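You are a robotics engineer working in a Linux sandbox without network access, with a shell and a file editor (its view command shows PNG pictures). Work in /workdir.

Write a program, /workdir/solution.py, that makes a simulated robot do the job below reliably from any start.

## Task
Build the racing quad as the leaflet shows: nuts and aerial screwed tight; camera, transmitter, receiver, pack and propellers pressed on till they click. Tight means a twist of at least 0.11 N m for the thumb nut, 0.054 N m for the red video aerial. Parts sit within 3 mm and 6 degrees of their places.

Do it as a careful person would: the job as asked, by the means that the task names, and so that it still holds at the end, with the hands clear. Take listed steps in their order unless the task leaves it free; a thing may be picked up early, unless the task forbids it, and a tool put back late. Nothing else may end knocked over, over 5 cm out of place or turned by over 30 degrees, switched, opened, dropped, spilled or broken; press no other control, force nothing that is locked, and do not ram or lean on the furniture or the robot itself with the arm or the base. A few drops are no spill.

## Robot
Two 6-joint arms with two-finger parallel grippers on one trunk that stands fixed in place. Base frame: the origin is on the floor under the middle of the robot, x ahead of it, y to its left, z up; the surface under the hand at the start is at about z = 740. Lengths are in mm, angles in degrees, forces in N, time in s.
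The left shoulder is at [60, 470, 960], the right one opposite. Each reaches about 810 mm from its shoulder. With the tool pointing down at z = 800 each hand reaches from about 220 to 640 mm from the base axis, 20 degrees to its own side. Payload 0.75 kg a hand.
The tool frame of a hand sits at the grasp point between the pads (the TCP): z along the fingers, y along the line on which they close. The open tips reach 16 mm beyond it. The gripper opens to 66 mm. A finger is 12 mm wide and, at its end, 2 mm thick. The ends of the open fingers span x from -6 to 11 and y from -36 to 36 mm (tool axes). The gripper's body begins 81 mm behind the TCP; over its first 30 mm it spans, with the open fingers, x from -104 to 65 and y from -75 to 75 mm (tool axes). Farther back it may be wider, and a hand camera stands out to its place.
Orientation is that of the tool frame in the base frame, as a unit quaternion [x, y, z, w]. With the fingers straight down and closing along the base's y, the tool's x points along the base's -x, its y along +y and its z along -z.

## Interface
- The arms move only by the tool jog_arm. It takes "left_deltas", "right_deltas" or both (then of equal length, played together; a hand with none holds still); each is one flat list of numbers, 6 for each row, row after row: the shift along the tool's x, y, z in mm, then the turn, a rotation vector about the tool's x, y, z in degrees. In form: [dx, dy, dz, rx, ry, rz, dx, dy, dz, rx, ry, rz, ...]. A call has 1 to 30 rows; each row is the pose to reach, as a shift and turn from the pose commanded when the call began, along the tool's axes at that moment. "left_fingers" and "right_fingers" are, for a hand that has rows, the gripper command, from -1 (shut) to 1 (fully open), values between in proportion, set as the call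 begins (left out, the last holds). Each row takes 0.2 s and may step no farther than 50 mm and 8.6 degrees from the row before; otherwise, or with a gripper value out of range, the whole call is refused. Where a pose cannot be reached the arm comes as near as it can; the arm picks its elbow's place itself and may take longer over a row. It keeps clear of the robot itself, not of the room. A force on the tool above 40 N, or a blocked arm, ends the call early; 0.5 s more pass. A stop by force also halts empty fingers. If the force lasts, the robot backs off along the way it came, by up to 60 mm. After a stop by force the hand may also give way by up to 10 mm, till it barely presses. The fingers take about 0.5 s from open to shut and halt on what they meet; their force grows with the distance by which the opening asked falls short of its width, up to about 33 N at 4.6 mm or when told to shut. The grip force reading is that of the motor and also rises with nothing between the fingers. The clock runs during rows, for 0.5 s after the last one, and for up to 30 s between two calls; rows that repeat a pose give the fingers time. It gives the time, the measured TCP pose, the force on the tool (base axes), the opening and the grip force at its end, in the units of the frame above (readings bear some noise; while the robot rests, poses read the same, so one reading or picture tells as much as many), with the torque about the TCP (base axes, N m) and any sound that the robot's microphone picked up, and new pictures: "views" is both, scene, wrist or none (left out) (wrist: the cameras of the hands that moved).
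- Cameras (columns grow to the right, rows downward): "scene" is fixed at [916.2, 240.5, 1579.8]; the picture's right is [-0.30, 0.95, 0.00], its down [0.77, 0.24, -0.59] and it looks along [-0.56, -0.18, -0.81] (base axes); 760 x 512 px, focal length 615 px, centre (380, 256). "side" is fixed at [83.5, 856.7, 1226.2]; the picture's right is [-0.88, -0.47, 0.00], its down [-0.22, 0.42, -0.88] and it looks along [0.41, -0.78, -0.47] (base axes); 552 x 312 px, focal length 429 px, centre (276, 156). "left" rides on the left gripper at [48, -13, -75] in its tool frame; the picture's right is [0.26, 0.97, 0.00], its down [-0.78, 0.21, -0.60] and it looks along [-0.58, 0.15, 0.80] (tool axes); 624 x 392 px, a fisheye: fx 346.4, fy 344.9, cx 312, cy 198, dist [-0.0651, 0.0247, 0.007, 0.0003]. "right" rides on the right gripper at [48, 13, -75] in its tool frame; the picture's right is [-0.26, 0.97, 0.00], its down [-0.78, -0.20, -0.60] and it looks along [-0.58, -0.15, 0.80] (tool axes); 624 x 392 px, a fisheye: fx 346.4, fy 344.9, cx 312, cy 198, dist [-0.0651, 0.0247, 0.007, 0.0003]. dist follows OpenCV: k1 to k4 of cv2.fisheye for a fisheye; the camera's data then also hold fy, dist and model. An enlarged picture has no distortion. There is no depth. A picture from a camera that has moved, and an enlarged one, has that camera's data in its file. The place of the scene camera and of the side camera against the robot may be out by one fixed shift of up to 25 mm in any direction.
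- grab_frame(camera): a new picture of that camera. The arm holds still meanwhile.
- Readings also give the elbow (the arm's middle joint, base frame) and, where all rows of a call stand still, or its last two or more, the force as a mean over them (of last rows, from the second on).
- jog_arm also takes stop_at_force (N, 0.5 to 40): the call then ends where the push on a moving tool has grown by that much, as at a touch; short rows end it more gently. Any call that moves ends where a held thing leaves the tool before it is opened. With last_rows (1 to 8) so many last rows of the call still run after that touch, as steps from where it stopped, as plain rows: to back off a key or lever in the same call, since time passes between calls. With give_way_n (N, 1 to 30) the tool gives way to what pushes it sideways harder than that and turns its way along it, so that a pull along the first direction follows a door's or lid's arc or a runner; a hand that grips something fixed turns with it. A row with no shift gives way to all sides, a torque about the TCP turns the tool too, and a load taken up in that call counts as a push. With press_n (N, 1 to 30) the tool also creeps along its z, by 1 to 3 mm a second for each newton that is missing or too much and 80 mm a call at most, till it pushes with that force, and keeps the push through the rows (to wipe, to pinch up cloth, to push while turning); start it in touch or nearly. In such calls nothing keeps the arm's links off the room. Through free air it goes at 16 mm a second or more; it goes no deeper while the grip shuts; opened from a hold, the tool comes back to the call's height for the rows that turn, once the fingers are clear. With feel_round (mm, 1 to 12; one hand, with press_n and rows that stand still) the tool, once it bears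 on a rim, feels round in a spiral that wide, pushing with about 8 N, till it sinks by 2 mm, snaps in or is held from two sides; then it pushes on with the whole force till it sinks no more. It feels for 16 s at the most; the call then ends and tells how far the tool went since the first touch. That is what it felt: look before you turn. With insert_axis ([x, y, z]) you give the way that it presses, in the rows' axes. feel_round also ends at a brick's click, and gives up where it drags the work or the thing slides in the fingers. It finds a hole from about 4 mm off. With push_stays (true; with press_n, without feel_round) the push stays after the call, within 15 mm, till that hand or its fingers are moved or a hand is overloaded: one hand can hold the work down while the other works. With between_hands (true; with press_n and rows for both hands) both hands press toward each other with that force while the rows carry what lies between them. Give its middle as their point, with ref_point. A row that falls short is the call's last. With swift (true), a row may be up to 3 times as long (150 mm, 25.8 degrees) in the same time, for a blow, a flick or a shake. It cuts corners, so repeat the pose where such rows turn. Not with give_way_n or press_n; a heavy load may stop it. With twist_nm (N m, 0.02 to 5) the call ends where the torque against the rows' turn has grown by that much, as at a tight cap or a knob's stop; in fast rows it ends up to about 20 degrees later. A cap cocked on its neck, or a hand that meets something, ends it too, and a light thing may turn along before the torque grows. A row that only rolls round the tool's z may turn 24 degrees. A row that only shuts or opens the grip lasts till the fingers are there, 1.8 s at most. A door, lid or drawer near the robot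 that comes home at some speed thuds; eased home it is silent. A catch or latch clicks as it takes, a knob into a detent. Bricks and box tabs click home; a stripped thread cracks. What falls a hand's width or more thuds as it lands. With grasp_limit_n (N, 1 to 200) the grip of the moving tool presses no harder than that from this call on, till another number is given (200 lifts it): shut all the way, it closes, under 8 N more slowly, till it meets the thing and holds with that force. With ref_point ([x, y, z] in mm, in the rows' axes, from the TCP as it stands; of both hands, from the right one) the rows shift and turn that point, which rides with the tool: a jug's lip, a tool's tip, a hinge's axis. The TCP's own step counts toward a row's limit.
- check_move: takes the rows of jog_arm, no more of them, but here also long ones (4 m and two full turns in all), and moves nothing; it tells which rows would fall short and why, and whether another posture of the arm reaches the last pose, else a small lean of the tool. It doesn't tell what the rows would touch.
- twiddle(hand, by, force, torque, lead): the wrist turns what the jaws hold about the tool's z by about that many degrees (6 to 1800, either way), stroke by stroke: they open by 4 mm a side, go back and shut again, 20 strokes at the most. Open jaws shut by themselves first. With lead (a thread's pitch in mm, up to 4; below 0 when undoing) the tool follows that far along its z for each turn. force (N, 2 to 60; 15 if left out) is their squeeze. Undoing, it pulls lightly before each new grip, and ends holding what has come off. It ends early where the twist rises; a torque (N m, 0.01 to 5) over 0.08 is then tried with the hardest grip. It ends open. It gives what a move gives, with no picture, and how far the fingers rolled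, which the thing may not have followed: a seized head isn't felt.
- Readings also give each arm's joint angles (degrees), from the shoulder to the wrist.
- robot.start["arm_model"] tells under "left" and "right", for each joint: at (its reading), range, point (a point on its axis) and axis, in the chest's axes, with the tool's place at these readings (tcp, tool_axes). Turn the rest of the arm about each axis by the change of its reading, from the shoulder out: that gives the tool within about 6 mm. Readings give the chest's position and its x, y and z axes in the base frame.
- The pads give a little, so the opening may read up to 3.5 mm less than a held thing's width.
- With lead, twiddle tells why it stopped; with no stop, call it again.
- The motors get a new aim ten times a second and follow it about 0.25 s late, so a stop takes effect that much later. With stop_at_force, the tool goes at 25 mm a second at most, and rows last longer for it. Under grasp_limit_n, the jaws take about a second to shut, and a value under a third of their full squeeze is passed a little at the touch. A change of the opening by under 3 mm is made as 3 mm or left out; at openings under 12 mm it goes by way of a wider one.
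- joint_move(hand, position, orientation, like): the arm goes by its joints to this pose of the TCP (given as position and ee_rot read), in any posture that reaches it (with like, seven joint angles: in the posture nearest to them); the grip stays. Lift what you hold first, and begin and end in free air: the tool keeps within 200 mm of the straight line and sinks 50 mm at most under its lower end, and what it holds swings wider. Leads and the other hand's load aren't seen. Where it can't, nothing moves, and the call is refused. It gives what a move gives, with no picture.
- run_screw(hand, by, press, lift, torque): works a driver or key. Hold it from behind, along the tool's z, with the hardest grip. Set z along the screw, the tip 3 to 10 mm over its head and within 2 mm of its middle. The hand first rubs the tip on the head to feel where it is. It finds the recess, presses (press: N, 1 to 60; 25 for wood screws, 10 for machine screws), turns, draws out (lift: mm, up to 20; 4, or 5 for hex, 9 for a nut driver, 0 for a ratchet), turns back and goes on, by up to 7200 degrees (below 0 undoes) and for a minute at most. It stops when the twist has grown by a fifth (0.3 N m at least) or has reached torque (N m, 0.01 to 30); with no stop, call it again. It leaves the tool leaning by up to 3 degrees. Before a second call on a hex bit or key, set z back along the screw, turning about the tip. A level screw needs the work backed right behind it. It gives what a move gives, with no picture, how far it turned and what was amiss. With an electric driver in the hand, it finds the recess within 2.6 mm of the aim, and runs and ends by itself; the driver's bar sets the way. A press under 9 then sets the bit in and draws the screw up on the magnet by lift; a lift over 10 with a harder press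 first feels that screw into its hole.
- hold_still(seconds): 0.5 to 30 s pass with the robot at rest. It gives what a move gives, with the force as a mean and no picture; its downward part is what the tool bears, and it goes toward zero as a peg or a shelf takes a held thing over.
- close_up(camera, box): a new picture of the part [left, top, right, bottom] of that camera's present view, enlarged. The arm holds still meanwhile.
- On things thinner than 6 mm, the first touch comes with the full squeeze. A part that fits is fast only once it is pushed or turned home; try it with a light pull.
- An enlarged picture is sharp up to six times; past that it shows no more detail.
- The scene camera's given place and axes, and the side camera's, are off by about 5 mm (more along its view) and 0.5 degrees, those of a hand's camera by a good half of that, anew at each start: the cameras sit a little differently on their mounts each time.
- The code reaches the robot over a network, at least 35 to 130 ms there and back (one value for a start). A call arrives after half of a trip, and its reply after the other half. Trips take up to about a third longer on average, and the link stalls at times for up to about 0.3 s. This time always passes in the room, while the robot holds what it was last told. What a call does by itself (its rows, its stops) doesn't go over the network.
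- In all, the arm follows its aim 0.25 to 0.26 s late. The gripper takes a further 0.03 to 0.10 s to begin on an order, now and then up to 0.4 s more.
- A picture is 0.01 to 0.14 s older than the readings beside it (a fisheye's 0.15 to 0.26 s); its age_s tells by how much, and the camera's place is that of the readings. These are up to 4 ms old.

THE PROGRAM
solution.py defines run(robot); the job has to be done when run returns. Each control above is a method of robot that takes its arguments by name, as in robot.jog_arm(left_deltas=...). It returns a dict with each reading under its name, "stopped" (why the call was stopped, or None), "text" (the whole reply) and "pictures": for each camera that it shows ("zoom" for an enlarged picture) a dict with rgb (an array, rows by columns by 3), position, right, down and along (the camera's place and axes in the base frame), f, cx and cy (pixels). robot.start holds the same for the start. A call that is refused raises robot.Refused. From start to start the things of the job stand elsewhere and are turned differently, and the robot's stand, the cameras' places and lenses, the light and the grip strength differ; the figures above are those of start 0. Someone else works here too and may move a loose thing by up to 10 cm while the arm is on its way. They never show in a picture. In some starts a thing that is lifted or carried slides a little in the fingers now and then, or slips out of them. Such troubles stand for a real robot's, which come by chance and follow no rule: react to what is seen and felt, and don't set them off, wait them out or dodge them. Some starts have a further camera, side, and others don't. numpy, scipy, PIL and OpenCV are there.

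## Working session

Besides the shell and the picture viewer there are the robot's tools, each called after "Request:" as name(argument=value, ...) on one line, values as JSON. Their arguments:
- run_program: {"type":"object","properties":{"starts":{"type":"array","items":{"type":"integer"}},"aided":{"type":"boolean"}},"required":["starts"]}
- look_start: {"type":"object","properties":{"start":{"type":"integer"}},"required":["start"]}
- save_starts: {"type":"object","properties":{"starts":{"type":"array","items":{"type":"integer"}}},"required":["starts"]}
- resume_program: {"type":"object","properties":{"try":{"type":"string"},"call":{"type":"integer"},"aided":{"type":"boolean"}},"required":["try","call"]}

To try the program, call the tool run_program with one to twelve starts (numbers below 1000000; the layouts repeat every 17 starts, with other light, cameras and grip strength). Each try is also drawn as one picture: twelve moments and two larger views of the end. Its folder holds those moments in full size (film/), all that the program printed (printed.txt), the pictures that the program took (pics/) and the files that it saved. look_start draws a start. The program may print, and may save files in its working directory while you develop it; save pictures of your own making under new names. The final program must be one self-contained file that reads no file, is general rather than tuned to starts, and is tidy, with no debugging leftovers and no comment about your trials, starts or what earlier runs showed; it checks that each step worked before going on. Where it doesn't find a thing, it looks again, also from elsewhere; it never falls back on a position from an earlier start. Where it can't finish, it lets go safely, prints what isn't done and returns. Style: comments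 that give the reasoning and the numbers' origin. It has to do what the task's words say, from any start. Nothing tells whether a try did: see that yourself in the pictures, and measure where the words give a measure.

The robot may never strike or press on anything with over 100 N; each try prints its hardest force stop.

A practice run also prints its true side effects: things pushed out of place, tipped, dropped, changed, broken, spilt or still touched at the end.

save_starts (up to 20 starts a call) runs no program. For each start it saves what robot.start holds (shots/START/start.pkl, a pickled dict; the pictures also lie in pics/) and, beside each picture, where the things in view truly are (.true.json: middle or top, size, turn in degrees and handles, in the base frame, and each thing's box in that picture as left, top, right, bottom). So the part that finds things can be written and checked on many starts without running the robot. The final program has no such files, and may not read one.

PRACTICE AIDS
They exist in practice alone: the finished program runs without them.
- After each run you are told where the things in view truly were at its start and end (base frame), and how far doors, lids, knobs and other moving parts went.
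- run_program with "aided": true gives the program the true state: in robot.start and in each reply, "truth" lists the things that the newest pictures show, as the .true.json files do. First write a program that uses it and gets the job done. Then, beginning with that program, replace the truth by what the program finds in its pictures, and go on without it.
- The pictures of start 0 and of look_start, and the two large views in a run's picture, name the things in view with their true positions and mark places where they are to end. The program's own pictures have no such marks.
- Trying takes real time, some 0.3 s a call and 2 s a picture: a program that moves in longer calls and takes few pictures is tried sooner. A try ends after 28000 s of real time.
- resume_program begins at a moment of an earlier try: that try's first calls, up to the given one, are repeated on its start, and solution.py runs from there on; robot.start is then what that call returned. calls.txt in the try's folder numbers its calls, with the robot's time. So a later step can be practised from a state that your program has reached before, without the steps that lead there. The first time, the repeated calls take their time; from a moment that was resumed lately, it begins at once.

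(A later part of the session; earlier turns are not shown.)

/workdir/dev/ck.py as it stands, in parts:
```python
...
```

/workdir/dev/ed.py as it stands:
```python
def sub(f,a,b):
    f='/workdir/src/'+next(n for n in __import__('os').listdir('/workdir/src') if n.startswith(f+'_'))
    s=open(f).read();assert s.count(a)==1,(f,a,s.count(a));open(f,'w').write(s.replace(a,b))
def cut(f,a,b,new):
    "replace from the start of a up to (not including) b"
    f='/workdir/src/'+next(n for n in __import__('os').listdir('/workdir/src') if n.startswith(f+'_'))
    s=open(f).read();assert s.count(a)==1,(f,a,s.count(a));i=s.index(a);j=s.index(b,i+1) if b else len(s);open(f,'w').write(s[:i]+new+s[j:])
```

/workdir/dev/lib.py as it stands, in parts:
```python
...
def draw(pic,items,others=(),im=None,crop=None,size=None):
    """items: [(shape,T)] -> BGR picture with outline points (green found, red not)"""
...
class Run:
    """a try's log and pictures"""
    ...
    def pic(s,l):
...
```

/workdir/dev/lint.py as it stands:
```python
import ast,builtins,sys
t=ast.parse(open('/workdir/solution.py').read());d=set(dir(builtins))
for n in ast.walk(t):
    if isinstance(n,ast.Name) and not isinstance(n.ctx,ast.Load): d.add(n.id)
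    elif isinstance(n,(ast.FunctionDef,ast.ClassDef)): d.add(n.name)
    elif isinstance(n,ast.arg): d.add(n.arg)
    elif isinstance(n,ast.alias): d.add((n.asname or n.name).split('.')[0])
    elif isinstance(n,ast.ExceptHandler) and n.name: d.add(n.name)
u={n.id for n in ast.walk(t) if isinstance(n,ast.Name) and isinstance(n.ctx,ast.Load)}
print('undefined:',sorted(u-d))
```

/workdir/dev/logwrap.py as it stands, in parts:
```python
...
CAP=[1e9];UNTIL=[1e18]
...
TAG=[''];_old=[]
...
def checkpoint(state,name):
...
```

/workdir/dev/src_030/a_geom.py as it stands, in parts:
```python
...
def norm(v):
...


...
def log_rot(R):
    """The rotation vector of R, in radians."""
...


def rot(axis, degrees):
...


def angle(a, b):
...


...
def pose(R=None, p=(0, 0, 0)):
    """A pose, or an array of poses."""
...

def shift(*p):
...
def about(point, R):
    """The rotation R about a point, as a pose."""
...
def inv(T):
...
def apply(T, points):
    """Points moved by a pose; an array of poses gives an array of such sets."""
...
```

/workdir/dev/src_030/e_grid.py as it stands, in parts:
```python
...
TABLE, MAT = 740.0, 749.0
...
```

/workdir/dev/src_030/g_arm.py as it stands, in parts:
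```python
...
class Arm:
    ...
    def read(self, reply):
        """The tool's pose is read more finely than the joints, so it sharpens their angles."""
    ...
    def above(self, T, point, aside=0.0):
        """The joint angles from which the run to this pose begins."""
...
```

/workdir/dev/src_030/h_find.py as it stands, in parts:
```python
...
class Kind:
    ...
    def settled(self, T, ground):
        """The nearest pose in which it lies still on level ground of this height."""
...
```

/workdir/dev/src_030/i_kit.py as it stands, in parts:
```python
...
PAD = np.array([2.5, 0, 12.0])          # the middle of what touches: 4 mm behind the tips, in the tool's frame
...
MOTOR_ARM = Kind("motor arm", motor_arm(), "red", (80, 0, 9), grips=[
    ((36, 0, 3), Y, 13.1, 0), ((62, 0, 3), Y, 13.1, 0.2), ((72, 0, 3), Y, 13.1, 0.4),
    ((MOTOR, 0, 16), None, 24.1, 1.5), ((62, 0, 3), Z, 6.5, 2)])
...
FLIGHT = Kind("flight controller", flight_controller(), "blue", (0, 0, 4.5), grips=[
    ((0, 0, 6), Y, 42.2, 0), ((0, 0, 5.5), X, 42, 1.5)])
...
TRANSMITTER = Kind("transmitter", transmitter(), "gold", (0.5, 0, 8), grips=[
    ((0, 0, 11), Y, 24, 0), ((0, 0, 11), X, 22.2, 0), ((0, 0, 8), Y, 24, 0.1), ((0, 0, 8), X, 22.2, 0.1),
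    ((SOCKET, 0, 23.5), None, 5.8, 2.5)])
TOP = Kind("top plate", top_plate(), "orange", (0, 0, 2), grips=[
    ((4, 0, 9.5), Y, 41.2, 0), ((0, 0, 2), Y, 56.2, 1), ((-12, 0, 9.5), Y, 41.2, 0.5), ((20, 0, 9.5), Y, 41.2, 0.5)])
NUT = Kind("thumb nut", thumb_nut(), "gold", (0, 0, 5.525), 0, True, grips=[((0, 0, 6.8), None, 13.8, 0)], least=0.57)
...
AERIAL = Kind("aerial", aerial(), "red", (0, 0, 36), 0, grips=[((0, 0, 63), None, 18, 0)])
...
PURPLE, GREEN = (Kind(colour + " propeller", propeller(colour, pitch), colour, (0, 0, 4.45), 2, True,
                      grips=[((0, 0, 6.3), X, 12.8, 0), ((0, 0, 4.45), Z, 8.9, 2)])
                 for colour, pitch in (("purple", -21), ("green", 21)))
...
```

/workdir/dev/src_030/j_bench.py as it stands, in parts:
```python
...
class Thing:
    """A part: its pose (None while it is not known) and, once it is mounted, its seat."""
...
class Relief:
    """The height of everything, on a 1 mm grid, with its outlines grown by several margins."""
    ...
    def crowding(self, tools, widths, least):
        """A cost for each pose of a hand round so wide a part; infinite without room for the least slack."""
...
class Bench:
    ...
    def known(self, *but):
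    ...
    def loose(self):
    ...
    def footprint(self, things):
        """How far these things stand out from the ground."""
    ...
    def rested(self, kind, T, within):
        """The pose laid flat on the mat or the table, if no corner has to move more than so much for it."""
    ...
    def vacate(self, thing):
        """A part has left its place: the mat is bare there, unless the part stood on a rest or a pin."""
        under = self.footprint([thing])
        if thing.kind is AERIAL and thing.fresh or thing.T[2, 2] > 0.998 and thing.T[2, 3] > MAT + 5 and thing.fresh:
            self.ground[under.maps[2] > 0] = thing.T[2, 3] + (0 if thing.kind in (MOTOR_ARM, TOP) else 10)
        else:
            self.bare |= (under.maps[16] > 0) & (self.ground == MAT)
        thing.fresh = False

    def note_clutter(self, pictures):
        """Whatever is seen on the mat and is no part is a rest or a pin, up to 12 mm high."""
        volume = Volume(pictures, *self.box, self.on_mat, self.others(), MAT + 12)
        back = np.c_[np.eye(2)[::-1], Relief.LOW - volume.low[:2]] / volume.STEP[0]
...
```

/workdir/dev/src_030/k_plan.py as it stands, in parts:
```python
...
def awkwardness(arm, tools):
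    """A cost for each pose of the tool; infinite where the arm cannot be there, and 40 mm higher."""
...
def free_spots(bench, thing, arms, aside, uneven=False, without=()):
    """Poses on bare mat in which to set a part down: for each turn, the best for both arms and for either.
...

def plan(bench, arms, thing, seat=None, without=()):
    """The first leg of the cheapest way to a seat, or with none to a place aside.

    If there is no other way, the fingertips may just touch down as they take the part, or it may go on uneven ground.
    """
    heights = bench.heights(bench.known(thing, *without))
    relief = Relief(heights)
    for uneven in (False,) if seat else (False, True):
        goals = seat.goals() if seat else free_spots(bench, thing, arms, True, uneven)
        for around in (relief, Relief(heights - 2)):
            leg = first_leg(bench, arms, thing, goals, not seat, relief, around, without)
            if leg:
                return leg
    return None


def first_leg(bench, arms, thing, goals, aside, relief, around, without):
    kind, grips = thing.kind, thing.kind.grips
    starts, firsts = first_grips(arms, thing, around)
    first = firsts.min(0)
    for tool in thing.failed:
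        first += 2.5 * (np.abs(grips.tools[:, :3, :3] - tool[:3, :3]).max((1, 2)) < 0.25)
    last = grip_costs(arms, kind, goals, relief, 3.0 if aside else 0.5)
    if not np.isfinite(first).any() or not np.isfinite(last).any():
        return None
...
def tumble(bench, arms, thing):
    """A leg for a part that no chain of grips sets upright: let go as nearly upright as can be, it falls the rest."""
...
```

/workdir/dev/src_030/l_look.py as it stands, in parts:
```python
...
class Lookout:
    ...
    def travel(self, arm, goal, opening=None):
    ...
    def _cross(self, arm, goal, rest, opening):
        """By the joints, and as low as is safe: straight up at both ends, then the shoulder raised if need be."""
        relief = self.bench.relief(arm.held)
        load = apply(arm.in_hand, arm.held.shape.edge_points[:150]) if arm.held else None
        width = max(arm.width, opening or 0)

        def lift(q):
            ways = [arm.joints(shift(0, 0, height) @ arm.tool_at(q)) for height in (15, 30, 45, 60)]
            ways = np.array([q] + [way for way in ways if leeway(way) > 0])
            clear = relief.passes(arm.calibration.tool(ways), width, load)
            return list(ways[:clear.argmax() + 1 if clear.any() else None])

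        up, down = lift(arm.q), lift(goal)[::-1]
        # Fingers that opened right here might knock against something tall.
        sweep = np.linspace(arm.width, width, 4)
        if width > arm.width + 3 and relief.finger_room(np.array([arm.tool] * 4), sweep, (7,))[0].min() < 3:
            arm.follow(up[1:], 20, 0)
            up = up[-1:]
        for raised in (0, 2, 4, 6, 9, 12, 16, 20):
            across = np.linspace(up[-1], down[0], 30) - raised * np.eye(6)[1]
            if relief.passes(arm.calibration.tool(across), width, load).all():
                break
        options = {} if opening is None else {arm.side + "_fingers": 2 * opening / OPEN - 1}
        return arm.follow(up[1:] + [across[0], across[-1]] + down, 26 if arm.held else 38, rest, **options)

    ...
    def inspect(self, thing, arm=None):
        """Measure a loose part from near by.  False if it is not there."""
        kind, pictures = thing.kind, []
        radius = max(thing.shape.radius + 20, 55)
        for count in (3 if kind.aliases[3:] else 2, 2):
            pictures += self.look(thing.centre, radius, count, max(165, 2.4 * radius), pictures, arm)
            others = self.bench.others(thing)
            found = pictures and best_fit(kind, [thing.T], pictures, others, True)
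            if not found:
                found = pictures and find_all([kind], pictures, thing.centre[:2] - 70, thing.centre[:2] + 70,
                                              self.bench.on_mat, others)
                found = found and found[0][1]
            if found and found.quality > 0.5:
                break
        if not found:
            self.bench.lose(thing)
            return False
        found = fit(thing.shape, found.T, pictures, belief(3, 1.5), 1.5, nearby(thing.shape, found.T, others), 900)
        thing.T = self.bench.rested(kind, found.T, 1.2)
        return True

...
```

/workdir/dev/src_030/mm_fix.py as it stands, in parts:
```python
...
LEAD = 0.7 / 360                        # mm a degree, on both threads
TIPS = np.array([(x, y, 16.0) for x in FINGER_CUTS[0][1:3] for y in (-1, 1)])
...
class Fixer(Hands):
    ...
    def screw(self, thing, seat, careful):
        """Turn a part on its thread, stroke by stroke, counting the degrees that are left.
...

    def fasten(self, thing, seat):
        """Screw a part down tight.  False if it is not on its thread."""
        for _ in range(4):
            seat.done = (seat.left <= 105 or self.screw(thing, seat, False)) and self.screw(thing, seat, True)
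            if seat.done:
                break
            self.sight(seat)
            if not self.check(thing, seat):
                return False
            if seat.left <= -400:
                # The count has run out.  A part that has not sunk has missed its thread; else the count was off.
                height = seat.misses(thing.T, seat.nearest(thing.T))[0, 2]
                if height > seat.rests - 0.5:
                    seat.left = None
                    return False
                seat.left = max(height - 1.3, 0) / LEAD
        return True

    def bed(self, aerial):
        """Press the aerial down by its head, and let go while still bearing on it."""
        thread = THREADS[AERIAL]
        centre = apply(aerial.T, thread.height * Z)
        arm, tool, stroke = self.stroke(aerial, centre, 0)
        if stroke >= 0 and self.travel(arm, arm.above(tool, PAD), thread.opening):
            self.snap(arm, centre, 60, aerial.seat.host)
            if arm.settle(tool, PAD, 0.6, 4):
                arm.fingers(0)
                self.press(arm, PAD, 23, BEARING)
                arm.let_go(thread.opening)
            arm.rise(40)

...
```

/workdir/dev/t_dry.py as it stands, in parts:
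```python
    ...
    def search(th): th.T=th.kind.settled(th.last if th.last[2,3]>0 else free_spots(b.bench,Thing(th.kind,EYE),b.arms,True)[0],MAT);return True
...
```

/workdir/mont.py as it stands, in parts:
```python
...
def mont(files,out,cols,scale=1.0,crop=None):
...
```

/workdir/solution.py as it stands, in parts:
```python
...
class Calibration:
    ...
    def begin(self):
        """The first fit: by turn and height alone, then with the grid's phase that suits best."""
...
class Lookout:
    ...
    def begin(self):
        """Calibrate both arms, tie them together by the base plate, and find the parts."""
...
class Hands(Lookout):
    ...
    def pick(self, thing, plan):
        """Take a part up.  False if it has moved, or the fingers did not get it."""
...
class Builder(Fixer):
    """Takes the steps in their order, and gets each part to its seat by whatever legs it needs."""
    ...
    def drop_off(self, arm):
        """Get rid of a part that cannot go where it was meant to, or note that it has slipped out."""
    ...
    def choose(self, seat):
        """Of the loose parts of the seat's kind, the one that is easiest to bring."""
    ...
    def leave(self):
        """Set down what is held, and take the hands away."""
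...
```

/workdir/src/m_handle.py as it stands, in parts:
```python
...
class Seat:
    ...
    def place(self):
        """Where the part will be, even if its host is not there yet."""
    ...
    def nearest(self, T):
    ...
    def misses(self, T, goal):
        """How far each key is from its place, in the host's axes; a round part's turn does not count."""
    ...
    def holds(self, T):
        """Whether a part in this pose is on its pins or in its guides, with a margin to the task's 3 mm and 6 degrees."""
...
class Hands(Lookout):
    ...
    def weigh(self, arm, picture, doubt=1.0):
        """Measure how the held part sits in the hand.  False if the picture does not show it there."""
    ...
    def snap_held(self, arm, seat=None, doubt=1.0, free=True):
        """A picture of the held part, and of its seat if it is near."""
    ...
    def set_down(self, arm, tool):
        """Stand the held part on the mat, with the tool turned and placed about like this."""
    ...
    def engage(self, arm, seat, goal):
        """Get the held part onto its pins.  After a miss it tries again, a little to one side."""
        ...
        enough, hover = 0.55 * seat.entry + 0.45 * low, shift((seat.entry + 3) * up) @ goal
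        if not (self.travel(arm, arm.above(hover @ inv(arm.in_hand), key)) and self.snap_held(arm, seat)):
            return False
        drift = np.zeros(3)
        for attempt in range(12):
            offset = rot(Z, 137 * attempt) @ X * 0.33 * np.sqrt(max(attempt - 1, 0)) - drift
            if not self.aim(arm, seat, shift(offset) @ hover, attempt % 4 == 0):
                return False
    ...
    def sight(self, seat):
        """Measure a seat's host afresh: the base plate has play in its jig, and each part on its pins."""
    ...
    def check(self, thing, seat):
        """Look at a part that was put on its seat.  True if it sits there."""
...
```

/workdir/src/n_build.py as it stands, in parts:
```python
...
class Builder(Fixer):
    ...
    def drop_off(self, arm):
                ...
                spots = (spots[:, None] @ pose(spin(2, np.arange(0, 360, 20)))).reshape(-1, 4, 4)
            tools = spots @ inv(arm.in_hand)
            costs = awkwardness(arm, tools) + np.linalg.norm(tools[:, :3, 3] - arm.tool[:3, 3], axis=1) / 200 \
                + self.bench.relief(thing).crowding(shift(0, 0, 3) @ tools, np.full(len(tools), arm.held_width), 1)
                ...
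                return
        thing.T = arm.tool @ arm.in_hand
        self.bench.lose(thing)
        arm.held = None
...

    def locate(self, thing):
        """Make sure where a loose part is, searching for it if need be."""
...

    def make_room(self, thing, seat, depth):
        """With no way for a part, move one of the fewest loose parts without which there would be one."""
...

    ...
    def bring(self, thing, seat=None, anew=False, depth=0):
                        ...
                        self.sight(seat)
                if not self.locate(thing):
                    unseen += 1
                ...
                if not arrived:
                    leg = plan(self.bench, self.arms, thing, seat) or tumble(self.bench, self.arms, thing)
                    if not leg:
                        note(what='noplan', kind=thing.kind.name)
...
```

```bash
cd /workdir; cat > /tmp/e2.py <<'E'
exec(open('/workdir/dev/ed.py').read())
cut('j','        under = self.footprint([thing])\n','        thing.fresh = False\n\n    def note_clutter','''        under = self.footprint([thing])
        if thing.fresh and (thing.kind is AERIAL or thing.T[2, 2] > 0.998 and thing.T[2, 3] > MAT + 5):
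            rest = under.maps[2] > 0
            if thing.kind in (PURPLE, GREEN):       # nothing stands under the blades
                rest &= np.hypot(*np.ix_(*map(np.arange, Relief.LOW - thing.T[:2, 3].round(),
                                              Relief.HIGH - thing.T[:2, 3].round()))) < 10
            self.ground[rest] = thing.T[2, 3] + (0 if thing.kind in (MOTOR_ARM, TOP) else 10)
        else:
            self.bare |= (under.maps[16] > 0) & (self.ground == MAT)
''')
cut('k','def plan(bench','def first_leg','''def plan(bench, arms, thing, seat=None, without=(), sinks=(0, 2)):
    """The first leg of the cheapest way to a seat, or with none to a place aside.

    If there is no other way, the fingertips may touch down as they take the part, aiming as many mm
    into what is under them as 'sinks' allows; or the part may go on uneven ground.
    """
    heights = bench.heights(bench.known(thing, *without))
    relief = Relief(heights)
    for uneven in (False,) if seat else (False, True):
        goals = seat.goals() if seat else free_spots(bench, thing, arms, True, uneven)
        for sink in sinks:
            leg = first_leg(bench, arms, thing, goals, not seat, relief, Relief(heights - sink) if sink else relief, without)
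            if leg:
                return leg
    return None


''')
sub('n','''                    leg = plan(self.bench, self.arms, thing, seat) or tumble(self.bench, self.arms, thing)
''','''                    # Where making room has not helped, the soft arm may lean on what the part has fallen against.
                    leg = plan(self.bench, self.arms, thing, seat, sinks=(0, 2) + (4, 6) * (stuck > 1)) \\
                        or tumble(self.bench, self.arms, thing)
''')
cut('n','    def locate(self','    def make_room','''    def locate(self, thing, seat):
        """Make sure where a loose part is, searching for it if need be."""
        for attempt in range(3):
            # One that went missing over its seat may be caught on the pins or guides.
            if thing.T is None and seat and attempt < 2 and norm((thing.last - seat.place)[:2, 3]) < 30:
                last, thing.T = thing.last, shift(0, 0, 4) @ seat.nearest(thing.last)
                if self.inspect(thing):
                    return True
                thing.last = last
            if thing.T is None and not self.search(thing):
                return False
            if self.inspect(thing):
                return True
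        return False

''')
sub('n','if not self.locate(thing):','if not self.locate(thing, seat):')
cut('n','            tools = spots @ inv(arm.in_hand)\n','        thing.T = arm.tool @ arm.in_hand\n        self.bench.lose','''            # One that has swung round between the pads may have to be lowered as it hangs.
            lying = thing.kind.settled(thing.T, apply(thing.T, thing.shape.vertices)[:, 2].min())
            tools = np.r_[spots, spots @ inv(lying) @ thing.T] @ inv(arm.in_hand)
            costs = awkwardness(arm, tools) + np.linalg.norm(tools[:, :3, 3] - arm.tool[:3, 3], axis=1) / 200 \\
                + self.bench.relief(thing).crowding(shift(0, 0, 3) @ tools, np.full(len(tools), arm.held_width), 1)
            costs[len(spots):] += 20
            if np.isfinite(costs).any() and self.set_down(arm, tools[costs.argmin()]):
                return
''')
sub('l','''        load = apply(arm.in_hand, arm.held.shape.edge_points[:150]) if arm.held else None
''','''        load = apply(arm.in_hand, arm.held.shape.edge_points[:150]) if arm.held else None
        if arm.held and arm.weighed <= 0.3:     # not seen in the hand, it may hang any way round
            load = np.concatenate([apply(about(PAD, rot(Y, turn)), load) for turn in range(0, 360, 45)])
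''')
sub('l','''        thing.T = self.bench.rested(kind, found.T, 1.2)
''','''        # No picture tells a nut's ends apart, so it keeps the end up that it was known to have.
        flipped = kind is NUT and found.T[:3, 2] @ thing.T[:3, 2] < 0
        thing.T = self.bench.rested(kind, found.T @ kind.likes[-1] if flipped else found.T, 1.2)
''')
cut('mm','    def fasten(self','    def bed(self','''    def fasten(self, thing, seat):
        """Screw a part down tight.  False if it is not on its thread."""
        idle = 0
        for _ in range(4):
            seat.done = (seat.left <= 105 or self.screw(thing, seat, False)) and self.screw(thing, seat, True)
            if seat.done:
                break
            self.sight(seat)
            if not self.check(thing, seat):
                return False
            if seat.left <= -400:
                # The count has run out.  A part that has not sunk has missed its thread; else the count was off.
                height = seat.misses(thing.T, seat.nearest(thing.T))[0, 2]
                idle += thing.kind is NUT and height < 1.3
                if idle > 1:
                    # A nut that is right down and still spins freely is taken to be on its head.
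                    thing.T = thing.T @ NUT.likes[-1]
                if idle > 1 or height > seat.rests - 0.5:
                    seat.left = None
                    return False
                seat.left = max(height - 1.3, 0) / LEAD
        return True

''')
sub('m','''        if not (self.travel(arm, arm.above(hover @ inv(arm.in_hand), key)) and self.snap_held(arm, seat)):
            return False
''','''        if not (self.travel(arm, arm.above(hover @ inv(arm.in_hand), key)) and self.snap_held(arm, seat)):
            return False
        if angle((arm.tool @ arm.in_hand)[:3, 2], up) > 60:     # it has swung too far for the hand to make up for it
            return False
''')
E
python3 /tmp/e2.py; sed -n 58,72p src/h_find.py; sed -n 1,15p dev/lib.py; cat dev/t_dry.py | head -70; cat > /tmp/k3.py <<'E'
exec(open('/workdir/dev/ck.py').read())
w=sys.argv[1]
if w=='53':
    b,seats=load('030_start53',1469);B=b.bench;seat=seats[16]
    th=next(t for t in B.loose() if t.kind is PURPLE)
    x,y=np.ix_(*map(np.arange,Relief.LOW,Relief.HIGH));B.ground[(x>280)&(x<500)&(y<-240)&(y>-385)]=MAT
    for px in (320.8,361.4,404.2,447.1):
        t=Thing(PURPLE,shift(px,-311,MAT+7.5)@pose(rot(Z,180)));B.vacate(t)
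    print((B.ground[280:500,275:420]>MAT).sum())
    for s in ((0,2),(0,2,4,6)):
        l=plan(B,b.arms,th,seat,sinks=s);print(l and (l.cost,l.arm.side,l.direct))
if w=='55':
    b,seats=load('030_start55',462);B=b.bench;seat=seats[5];th=next(t for t in B.loose() if t.kind is FLIGHT)
    for s in ((0,2),(0,2,4),(0,2,4,6)):
        l=plan(B,b.arms,th,seat,sinks=s);print(l and (l.cost,l.arm.side,l.direct,apply(l.start@FLIGHT.grips.tools[l.grip],TIPS)[:,2].min()))
if w=='nut':
    b,seats=load('028_start40',1405);bench=b.bench
    for i in (9,10,11,12):
        seat=seats[i];th=seat.part;T0=th.T;gone=[s.part for s in seats[i+1:]];saved=[t.T for t in gone]
        for t in gone: t.T=None
        for name,T in (('flip on stud',T0@NUT.likes[-1]),('side',shift(bench.middle[0]-20,bench.middle[1]-175,MAT)@pose(rot(Z,35))@NUT.rests[-1]),('side2',shift(bench.middle[0]-20,bench.middle[1]+175,MAT)@pose(rot(Z,215))@NUT.rests[-1])):
            th.T=T;th.fresh=False;th.seat=None;th.failed=[];way=''
            for k in range(6):
                l=plan(bench,b.arms,th,seat);tb=False
                if not l: l=tumble(bench,b.arms,th);tb=True
                if not l: way+='X';break
                way+=('T' if tb else 'D' if l.direct else 'r')+f'{l.goal[2,2]:.1f} '
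                if l.direct: break
                th.T=NUT.settled(l.goal,MAT)
            print(i,name,way,flush=True)
        th.T=T0;th.seat=seat
        for t,T in zip(gone,saved): t.T=T
if w=='56':
    b,seats=load('030_start56',150);R=Run('030_start56');arm=b.arms[0]
    th=next(t for t in b.bench.things if t.kind is MOTOR_ARM and abs(t.T[0,3]-488)<8);b.bench.vacate(th)
    ih=next(n for n in R.notes if n['what']=='weigh' and n['call']==160)['in_hand'];arm.held=th;arm.in_hand=ih;arm.weighed=.62;ims=[]
    for n in (162,166):
        p=R.pic(n);print(b.weigh(arm,p),arm.weighed,np.degrees(log_rot((arm.in_hand@inv(ih))[:3,:3])),apply(inv(arm.in_hand),PAD))
        ims.append(draw(p,[(th.shape,p.camera@inv(arm.mount)@arm.in_hand)],size=500))
        if n==162:
            tool=p.camera@inv(arm.mount);th.T=tool@arm.in_hand;spots=free_spots(b.bench,th,b.arms,False)
            lying=th.kind.settled(th.T,apply(th.T,th.shape.vertices)[:,2].min());tools=np.r_[spots,spots@inv(lying)@th.T]@inv(arm.in_hand)
            c=awkwardness(arm,tools)+b.bench.relief(th).crowding(shift(0,0,3)@tools,np.full(len(tools),13.1),1);print(th.T[2,:3],lying[2,:3],c[:len(spots)].min(),c[len(spots):].min())
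    mont(ims,'pics/m.png',2,1)
E
for w in 53 55 nut 56; do (python3 /tmp/k3.py $w > /tmp/k3_$w.txt 2>&1 &) ; done; sleep 45; tail -n 20 /tmp/k3_*.txt
```

```text
        up = T[2, :3]
        ups = [like[:3, :3] @ rest[2, :3] for like in self.likes for rest in self.rests]
        if not self.turns:
            ups = [rot(Z, heading(up) - heading(u)) @ u for u in ups]
        T = about(apply(T, self.balance), align(T[:3, :3] @ min(ups, key=lambda u: angle(u, up)), Z)) @ T
        return shift(0, 0, ground - apply(T, self.shape.vertices)[:, 2].min()) @ T

    def apart(self, A, B):
        """The mm between two poses, with their difference in turn counted at the part's rim."""
        turn = min(turn_of(R) if self.turns else angle(R[2], Z)
                   for R in (A[:3, :3].T @ (B @ like)[:3, :3] for like in self.likes))
        return norm(apply(A, self.balance) - apply(B, self.balance)) + np.radians(turn) * self.shape.radius

    def template(self, rest):
        """What shows from above: points, their colours (-1 on edges), the edges' ways, weights."""
import os,sys,glob,pickle,json,time
os.environ['OMP_NUM_THREADS']='1';os.environ['OPENBLAS_NUM_THREADS']='1'
sys.path.insert(0,'/workdir');sys.path.insert(0,'/workdir/dev')
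for _f in sorted(glob.glob('/workdir/src/*.py')): exec(compile(open(_f).read(),_f,'exec'))
np.set_printoptions(precision=2,suppress=True,linewidth=200)
from mont import mont
def draw(pic,items,others=(),im=None,crop=None,size=None):
    """items: [(shape,T)] -> BGR picture with outline points (green found, red not)"""
    im=pic.rgb[:,:,::-1].copy() if im is None else im;allp=[]
    for sh,T in items:
        l=outline(sh,T,pic,others,900)
        if len(l['index'])<6: continue
        w=max(.35,.9/np.median(l['scale']));o,m=edges_near(pic,l,2.5*w);s=(np.minimum(1.5*m,1)*np.exp(-.5*(o/w)**2)).max(1)
        for p,k in zip(l['pixels'],s): cv2.circle(im,(int(p[0]*16),int(p[1]*16)),7,(0,255,0) if k>.4 else (255,0,255),-1,cv2.LINE_AA,4)
        allp.append(l['pixels'])
"""whole build on an ideal robot with stubbed vision"""
exec(open('/workdir/dev/t_fix.py').read().split("if __name__=='__main__':\n  for lay")[0])
import types,traceback
Arm.SAG=Arm.LOADED=Arm.FRICTION=np.zeros(6)
def dry(lay):
    b,r=builder(lay);NOTES.clear();st=dict(snap=0)
    class H: quality=.9;edges=.9
    def snap(arm,target=None,radius=70,host=None,free=True):
        r.n+=1;h=H();h.T=host.T if host else EYE;return types.SimpleNamespace(host=h,camera=arm.tool@arm.mount)
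    b.snap=snap;b.weigh=lambda *a:True
    b.inspect=lambda th,arm=None:(b.look(th.centre,60,2,165),True)[1]
    b.sight=lambda s:True;b.check=lambda th,s:(b.look(th.centre,60,2,165),s.holds(th.T))[1]
    press=b.press
    def pr(arm,p): press(arm,p);arm.snaps+=1;arm.send([arm.aim])
    b.press=pr;jog=r.jog_arm
    def j(**k):
        for a in b.arms:
            if a.side+'_deltas' in k:
                r.w=a.held_width-1 if k.get(a.side+'_fingers',0)==-1 or (a.side+'_fingers' not in k and a.width<a.held_width) else 0
        o=jog(**k)
        s=next((s for s in b.to_do if s.left is not None and not s.done),None)
        for a in b.arms: o[a.side+'_torque']=-chain(a.q)[0][:3,2]*(.3 if s and s.left<-30 else 0)
        return o
    r.jog_arm=j;b.begin=lambda:True;t=time.time()
    miss=[t_ for t_ in b.bench.things if t_.T is None]
    def search(th): th.T=th.kind.settled(th.last if th.last[2,3]>0 else free_spots(b.bench,Thing(th.kind,EYE),b.arms,True)[0],MAT);return True
    b.search=search
    b.build();b.leave()
    legs=[n for n in NOTES if n['what']=='leg']
    print(lay,'undone',[s.name for s in b.to_do if not s.done],'calls',r.n,'t',round(r.t),'legs',len(legs),'aside',[n['kind'][:5] for n in legs if not n['seat']],'cpu',round(time.time()-t),'hard',[(n['kind'][:5],int(n['cost'])) for n in legs if n['cost']>11],[n.get('trace',n.get('kind')) for n in NOTES if n['what'] in('error','noplan')][:3],flush=True)
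for lay in map(int,sys.argv[1:]): dry(lay)
==> /tmp/k3_53.txt <==
/workdir/runs/030_start53/ckpt_1469.pkl
1120
None
None

==> /tmp/k3_55.txt <==
/workdir/runs/030_start55/ckpt_462.pkl
None
(np.float64(9.102616135787503), 'left', False, np.float64(760.1817320598672))
(np.float64(9.102616135787503), 'left', False, np.float64(760.1817320598672))

==> /tmp/k3_56.txt <==
/workdir/runs/030_start56/ckpt_150.pkl
True 0.5229702769021579 [  1.95 132.77  -2.77] [40.49 -0.31  8.87]
[-0.71  0.01 -0.7 ] [ 0.24 -0.   -0.97] inf 0.18875623245384698
True 0.41843189489874155 [ -3.77 143.63  -6.35] [41.33 -0.69 11.2 ]

==> /tmp/k3_nut.txt <==
/workdir/runs/028_start40/ckpt_1405.pkl
9 flip on stud r-0.3 r0.9 D1.0 
9 side r0.0 D1.0 
9 side2 D1.0 
10 flip on stud r-0.3 D1.0 
10 side r0.0 D1.0 
10 side2 D1.0 
11 flip on stud r-0.3 D1.0 
11 side r0.0 D1.0 
11 side2 r0.9 D1.0 
12 flip on stud r-0.3 D1.0 
12 side r0.0 D1.0 
12 side2 D1.0 
```

```bash
cd /workdir; grep -n "def propeller" -A22 src/c_models.py; grep -n "FINGER_CUTS =" -A4 src/c_models.py; cat > /tmp/p.py <<'E'
exec(open('/workdir/dev/show.py').read().split("if __name__")[0])
R=Run('030_start53');ns=[l['n'] for l in R.pics if 1444<=l['n']<=1454];print(ns)
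mont([cv2.resize(R.pic(n).rgb[:,:,::-1],(600,600)) for n in ns[-2:]],'pics/m2.png',2,1)
E
python3 /tmp/p.py
```

```text
116:def propeller(colour, pitch):
117-    """The blades lie along y; each is near enough a flat leaf, pitched about its length."""
118-    leaf = np.array([(3.2, 6), (6.6, 21), (6.8, 31), (4.6, 43.5), (1.2, 51.3)])
119-    leaf = np.r_[leaf, leaf[::-1] * (-1, 1)]
120-    blades = [Solid(colour, leaf, -0.2, 0.2, at=pose(rot(Z, a) @ rot(Y, pitch), (0, 0, 4.5))) for a in (0, 180)]
121-    return Shape([rod(colour, 6.4, 0, 8.9), Mark("black", disc(1.7), 8.9)] + blades, 1)
122-
123-
124-# The hand, measured by the other hand's camera.  Cuts through the finger on the
125-# tool's +y side, its tip in the plane y = 0: z, then the ranges of x and of y.
126-FINGER_CUTS = [(16, -2.3, 7.3, -0.3, 1.05), (-22, -17.9, 14.6, 4, 18), (-32, -22.5, 18, 5, 22),
127-               (-44, -28, 27, 6.5, 25), (-70, -26, 24, 7, 25)]
128-# The rail, the small camera, the motor, the housing behind it and the wrist: ranges of x, y and z.
129-BODY_BOXES = [(-24, 32, -77, 77, -98, -68), (30, 68, -27, 27, -90, -64), (-42, 28, -28, 28, -132, -90),
130-              (-108, -40, -28, 28, -138, -88), (-38, 38, -38, 38, -225, -130)]
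131-
132-
133-def finger(side, opening=0.0):
134-    def cut(row):
135-        return rect(row[1], row[2], side * (row[3] + opening / 2), side * (row[4] + opening / 2))
136-
137-    return Shape([Solid("black", cut(b), b[0], a[0], cut(a)) for a, b in zip(FINGER_CUTS, FINGER_CUTS[1:])], 1)
138-
126:FINGER_CUTS = [(16, -2.3, 7.3, -0.3, 1.05), (-22, -17.9, 14.6, 4, 18), (-32, -22.5, 18, 5, 22),
127-               (-44, -28, 27, 6.5, 25), (-70, -26, 24, 7, 25)]
128-# The rail, the small camera, the motor, the housing behind it and the wrist: ranges of x, y and z.
129-BODY_BOXES = [(-24, 32, -77, 77, -98, -68), (30, 68, -27, 27, -90, -64), (-42, 28, -28, 28, -132, -90),
130-              (-108, -40, -28, 28, -138, -88), (-38, 38, -38, 38, -225, -130)]
[1446, 1448, 1451, 1453]
```

View /workdir/pics/m2.png

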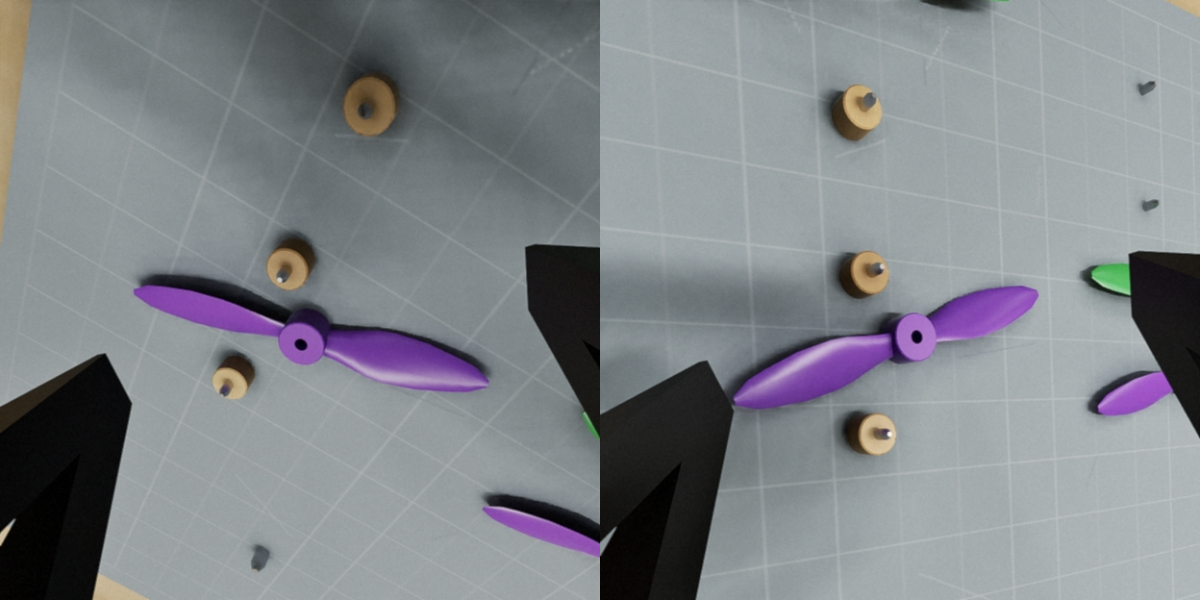

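View /workdir/pics/m.png

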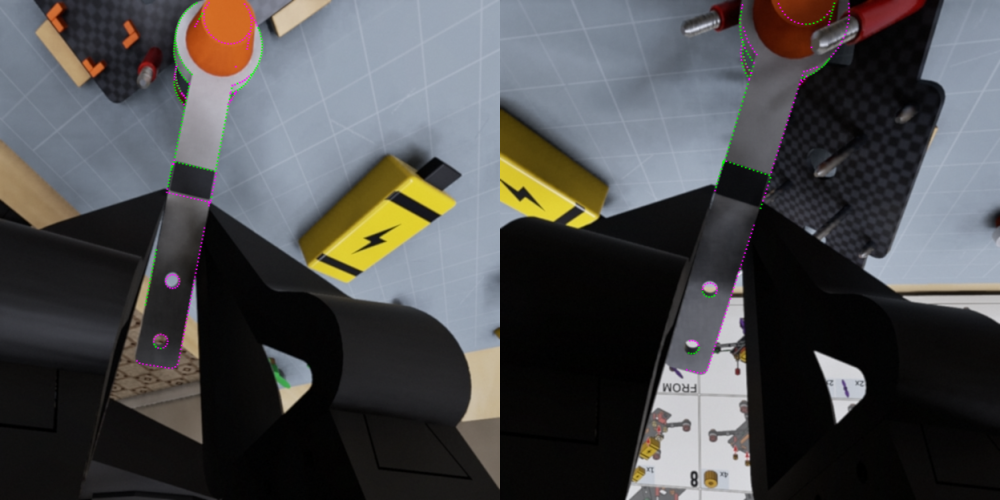

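```bash
cd /workdir; cat > /tmp/e3.py <<'E'
exec(open('/workdir/dev/ed.py').read())
cut('j','        under = self.footprint([thing])\n','        thing.fresh = False\n\n    def note_clutter','''        under = self.footprint([thing])
        raised = thing.fresh and (thing.kind is AERIAL or thing.T[2, 2] > 0.998 and thing.T[2, 3] > MAT + 5)
        if raised and thing.kind in (PURPLE, GREEN):
            # It stood on a pedestal as wide as its hub, with a pin in its bore.
            off = np.hypot(*np.ix_(*map(np.subtract, map(np.arange, Relief.LOW, Relief.HIGH), thing.T[:2, 3])))
            self.ground[off < 7.5] = thing.T[2, 3] + 10 * (off[off < 7.5] < 3)
        elif raised:
            self.ground[under.maps[2] > 0] = thing.T[2, 3] + (0 if thing.kind in (MOTOR_ARM, TOP) else 10)
        else:
            self.bare |= (under.maps[16] > 0) & (self.ground == MAT)
''')
sub('i','''                      grips=[((0, 0, 6.3), X, 12.8, 0), ((0, 0, 4.45), Z, 8.9, 2)])''','''                      grips=[((0, 0, 6.3), X, 12.8, 0), ((0, 0, 4.45), Z, 8.9, 2),
                             *(((0, 0, 6.3), rot(Z, turn) @ X, 12.8, 3) for turn in (-15, 15))])''')
E
python3 /tmp/e3.py; sed -i "s/    print((B.ground\[280/    print(np.isfinite(PURPLE.grips.costs.reshape(4,-1)).sum(1),(B.ground[280/" /tmp/k3.py; python3 /tmp/k3.py 53
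```

```text
/workdir/runs/030_start53/ckpt_1469.pkl
[144 144  83  77] 712
(np.float64(8.334328245138497), 'right', False)
(np.float64(8.334328245138497), 'right', False)
```

```bash
cd /workdir; nproc; sed -i 's/b.weigh=lambda \*a:True/b.weigh=lambda arm,*a:(setattr(arm,"weighed",.2 if lay%4==1 else .8),True)[1]/' dev/t_dry.py; python3 build.py; python3 dev/lint.py; cat build.py; cat dev/logwrap.py | head -80; for l in 0 5 9; do (python3 dev/t_dry.py $l > /tmp/dry_$l.txt 2>&1 &) ; done; cat > /tmp/k4.py <<'E'
exec(open('/workdir/dev/ck.py').read())
b,seats=load('030_start61',310);R=Run('030_start61');seat=seats[6];th=next(t for t in b.bench.things if t.kind is TRANSMITTER)
ps=[R.pic(l['n']) for l in R.pics if 412<=l['n']<=415];print(len(ps))
b.look=lambda *a,**k: ps
def no(th): print('search');return False
b.search=no
th.T=th.kind.settled(seat.place,MAT);th.seat=None
print(b.locate(th,seat),th.T is not None and (th.T[:3,3],th.T[2,:3]),seat.place[:3,3])
th.T=None;th.last=th.kind.settled(seat.place,MAT)
print(b.locate(th,seat),th.T is not None and (th.T[:3,3],th.T[2,:3],seat.holds(th.T)))
l=plan(b.bench,b.arms,th,seat);print(l and (l.cost,l.direct))
E
python3 /tmp/k4.py; sleep 50; tail /tmp/dry_*.txt
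```

```text
2
undefined: []
"""build.py [experiment file]: solution.py = src/*.py (+ the experiment, with logging)"""
import ast,glob,sys
s=''.join(open(f).read() for f in sorted(glob.glob('/workdir/src/*.py')))
if len(sys.argv)>1: s+='\n'+open('/workdir/dev/logwrap.py').read()+'\n'+open(sys.argv[1]).read()+'\n'+'run=logged(run)\n'
else:
    gone={k for n in ast.walk(ast.parse(s)) if isinstance(n,ast.Expr) and isinstance(n.value,ast.Call) and getattr(n.value.func,'id','')=='note' for k in range(n.lineno-1,n.end_lineno)}
    s=''.join(l for k,l in enumerate(s.splitlines(True)) if k not in gone).rstrip()+'\n'
compile(s,'solution.py','exec');open('/workdir/solution.py','w').write(s)
import pickle as _pickle, time as _time, traceback as _tb
LOG=[];_R=[None]
def _f(v):
    return np.round(v,2).tolist() if isinstance(v,(np.ndarray,float,np.floating)) else v
def note(**k):
    LOG.append(dict(k='note',call=_R[0].n,tag=TAG[0],**k))
CAP=[1e9];UNTIL=[1e18]
class _Cap(BaseException): pass
class _Robot:
    def __init__(s,r): s._r=r;s.start=r.start;s.Refused=r.Refused;s.n=0
    def __getattr__(s,name):
        f=getattr(s._r,name)
        def g(**kw):
            if s.n>=CAP[0] or _time.time()>UNTIL[0]: raise _Cap()
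            s.n+=1;r=f(**kw)
            e={k:v for k,v in r.items() if k!='pictures' and 'chest' not in k}
            LOG.append(dict(k='call',wall=_time.time(),n=s.n,name=name,kw=kw,r=e))
            if r.get('stopped'): print(f'[{s.n}] STOPPED',r['stopped'][:90])
            for l in r['text'].split('\n'):
                if not l.startswith(('left','right','chest','time','stops so')) and 'stops so far' not in l and name!='close_up' and not r.get('stopped'): print(f'{s.n}:'+l.replace('heard: ','')[:60],end=' ')
            return r
        return g
_zoom,_send=Arm.zoom,Arm.send
def _z(s,*a,**k):
    p=_zoom(s,*a,**k);p.n=s.robot.n;LOG.append(dict(k='pic',n=p.n,side=s.side,q=s.q,width=s.width,pic=p,tag=TAG[0],mount=s.mount));_old.append(LOG[-1])
    while len(_old)>20: _freeze(_old.pop(0))
    if len(LOG)>400: _flush()
    return p
def _freeze(l):
    p=l.pop('pic');l.update(camera=p.camera,f=p.f,cx=p.middle[0],cy=p.middle[1],grey=p.grey,blockers=[b[1] for b in p.blockers])
    if hasattr(p,'host'): l['host']=(p.host.T,p.host.edges,p.host.quality)
def _s(s,aims,**k):
    q0=s.q;r=_send(s,aims,**k);LOG.append(dict(k='send',n=s.robot.n,side=s.side,q0=q0,q=s.q,aim=np.array(aims[-1]),way=s.way.copy(),tool=s.tool,force=s.force,width=s.width,tag=TAG[0],t=s.reply['time_s'],by=_tb.extract_stack(limit=2)[0].name));return r
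Arm.zoom,Arm.send=_z,_s
TAG=[''];_old=[]
import fcntl as _fc,ctypes as _ct,os as _os,random as _rd
_trim=_ct.CDLL(None).malloc_trim;_trim(0);_fa=find_all
def find_all(*a):
    try: f=open(f'/tmp/lock{_rd.randrange(3)}','a')
    except OSError: return _fa(*a)
    with f:
        _fc.flock(f,_fc.LOCK_EX);r=_fa(*a);_trim(0);return r
_G={k:v for k,v in globals().items() if isinstance(v,Kind)};_G.update({k+'.shape':v.shape for k,v in _G.items()})
class _P(_pickle.Pickler):
    def persistent_id(s,o):
        if o is _R[0]: return 'robot'
        return next((k for k,v in _G.items() if v is o),None) if isinstance(o,(Kind,Shape)) else None
    def reducer_override(s,o):
        if isinstance(o,type) and globals().get(o.__name__) is o and o.__name__ in _MINE: return eval,(f'__import__("builtins")._CLS["{o.__name__}"]',)
        return NotImplemented
class _U(_pickle.Unpickler):
    def persistent_load(s,k): return _R[0] if k=='robot' else _G[k]
_MINE={k:v for k,v in globals().items() if isinstance(v,type) and v.__module__==Arm.__module__}
import builtins as _b,gzip as _gz;_b._CLS=_MINE
def checkpoint(state,name):
    with _gz.open(f'ckpt_{_R[0].n}.pkl','wb',1) as f: _P(f).dump(state)
    _trim(0);B=state[0].bench;note(what='state',name=name,things=[(t.kind.name,t.T,bool(t.seat)) for t in [B.base]+B.things])
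    _flush()
def _flush():
    k=next((i for i,l in enumerate(LOG) if 'pic' in l),len(LOG))
    with open('log.pkl','ab') as f: _pickle.dump(LOG[:k],f)
    del LOG[:k]
def restore(path):
    _R[0].n=int(path.split('_')[-1][:-4]);return _U(_gz.open(path)).load()
np.set_printoptions(precision=2,suppress=True,linewidth=200)
def logged(run):
    def r(robot):
        _R[0]=_Robot(robot)
        try: run(_R[0])
        except _Cap: print('cap')
        except Exception: print(_tb.format_exc())
        finally:
            for l in _old: _freeze(l)
            _flush();print('cpu',round(_time.process_time()),'MB',__import__('resource').getrusage(0).ru_maxrss//1000)
    return r
/workdir/runs/030_start61/ckpt_310.pkl
2
True (array([547.47, 101.95, 764.43]), array([-0.54,  0.09,  0.84])) [553.11  99.65 757.85]
True (array([547.47, 101.95, 764.43]), array([-0.54,  0.09,  0.84]), np.False_)
(np.float64(14.65894118393324), True)
==> /tmp/dry_0.txt <==
0 undone [] calls 1190 t 2509 legs 34 aside ['pack', 'fligh', 'trans', 'recei', 'thumb', 'pack'] cpu 75 hard [('trans', 14), ('thumb', 11)] ['thumb nut']

==> /tmp/dry_5.txt <==

==> /tmp/dry_9.txt <==
```

```bash
cd /workdir; cat > exp/e31.py <<'E'
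CAP[0]=420
_t0=_time.time();UNTIL[0]=min(_t0+26*60,__import__('calendar').timegm((2026,12,26,23,14,0)))
def run(robot):
    b=Builder(robot);TAG[0]='begin';print('t0',_time.strftime('%H:%M:%S',_time.gmtime()))
    if not b.begin(): return print('no begin')
    B=b.bench;seats=b.to_do=b.seats();checkpoint((b,seats),'begin');print(B.middle,robot.n)
    quad=[Thing(s.kind,s.place) for s in seats[:4]];B.site=B.footprint(quad).maps[16]>0
    def fill(i):
        TAG[0]=seats[i].name;ok=b.fill(seats[i]);print(f'#{i}',ok,seats[i].done,robot.n,round(_time.time()-_t0));checkpoint((b,seats),seats[i].name);return ok
    if abs(B.middle[1])<12 and B.middle[0]<455:
        if fill(0):
            kind=seats[19].kind;th=b.choose(seats[19]);b.inspect(th);leg=plan(B,b.arms,th,seats[19])
            if b.pick(th,leg): b.drop_off(leg.arm);print('dropped off',robot.n,th.T is not None and th.T[:3,3])
            keep=kind.grips.costs.copy();kind.grips.costs[:288]=np.inf;b.choose=lambda seat:th
            fill(19);kind.grips.costs[:]=keep;del b.choose
        fill(8) and fill(9)
    else:
        fill(8) and fill(9) and fill(10) and fill(11)
    b.leave()
E
cp solution.py dev/solution_clean_2246.py; tail /tmp/dry_*.txt; python3 build.py exp/e31.py; python3 -c "import ast;ast.parse(open('solution.py').read())"
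```

```text
==> /tmp/dry_0.txt <==
0 undone [] calls 1190 t 2509 legs 34 aside ['pack', 'fligh', 'trans', 'recei', 'thumb', 'pack'] cpu 75 hard [('trans', 14), ('thumb', 11)] ['thumb nut']

==> /tmp/dry_5.txt <==
5 undone [] calls 1171 t 2480 legs 30 aside ['recei', 'thumb', 'top p'] cpu 70 hard [('trans', 11), ('camer', 13)] []

==> /tmp/dry_9.txt <==
9 undone [] calls 1254 t 2633 legs 32 aside ['speed', 'thumb'] cpu 100 hard [('motor', 18), ('trans', 20), ('camer', 11)] []
```

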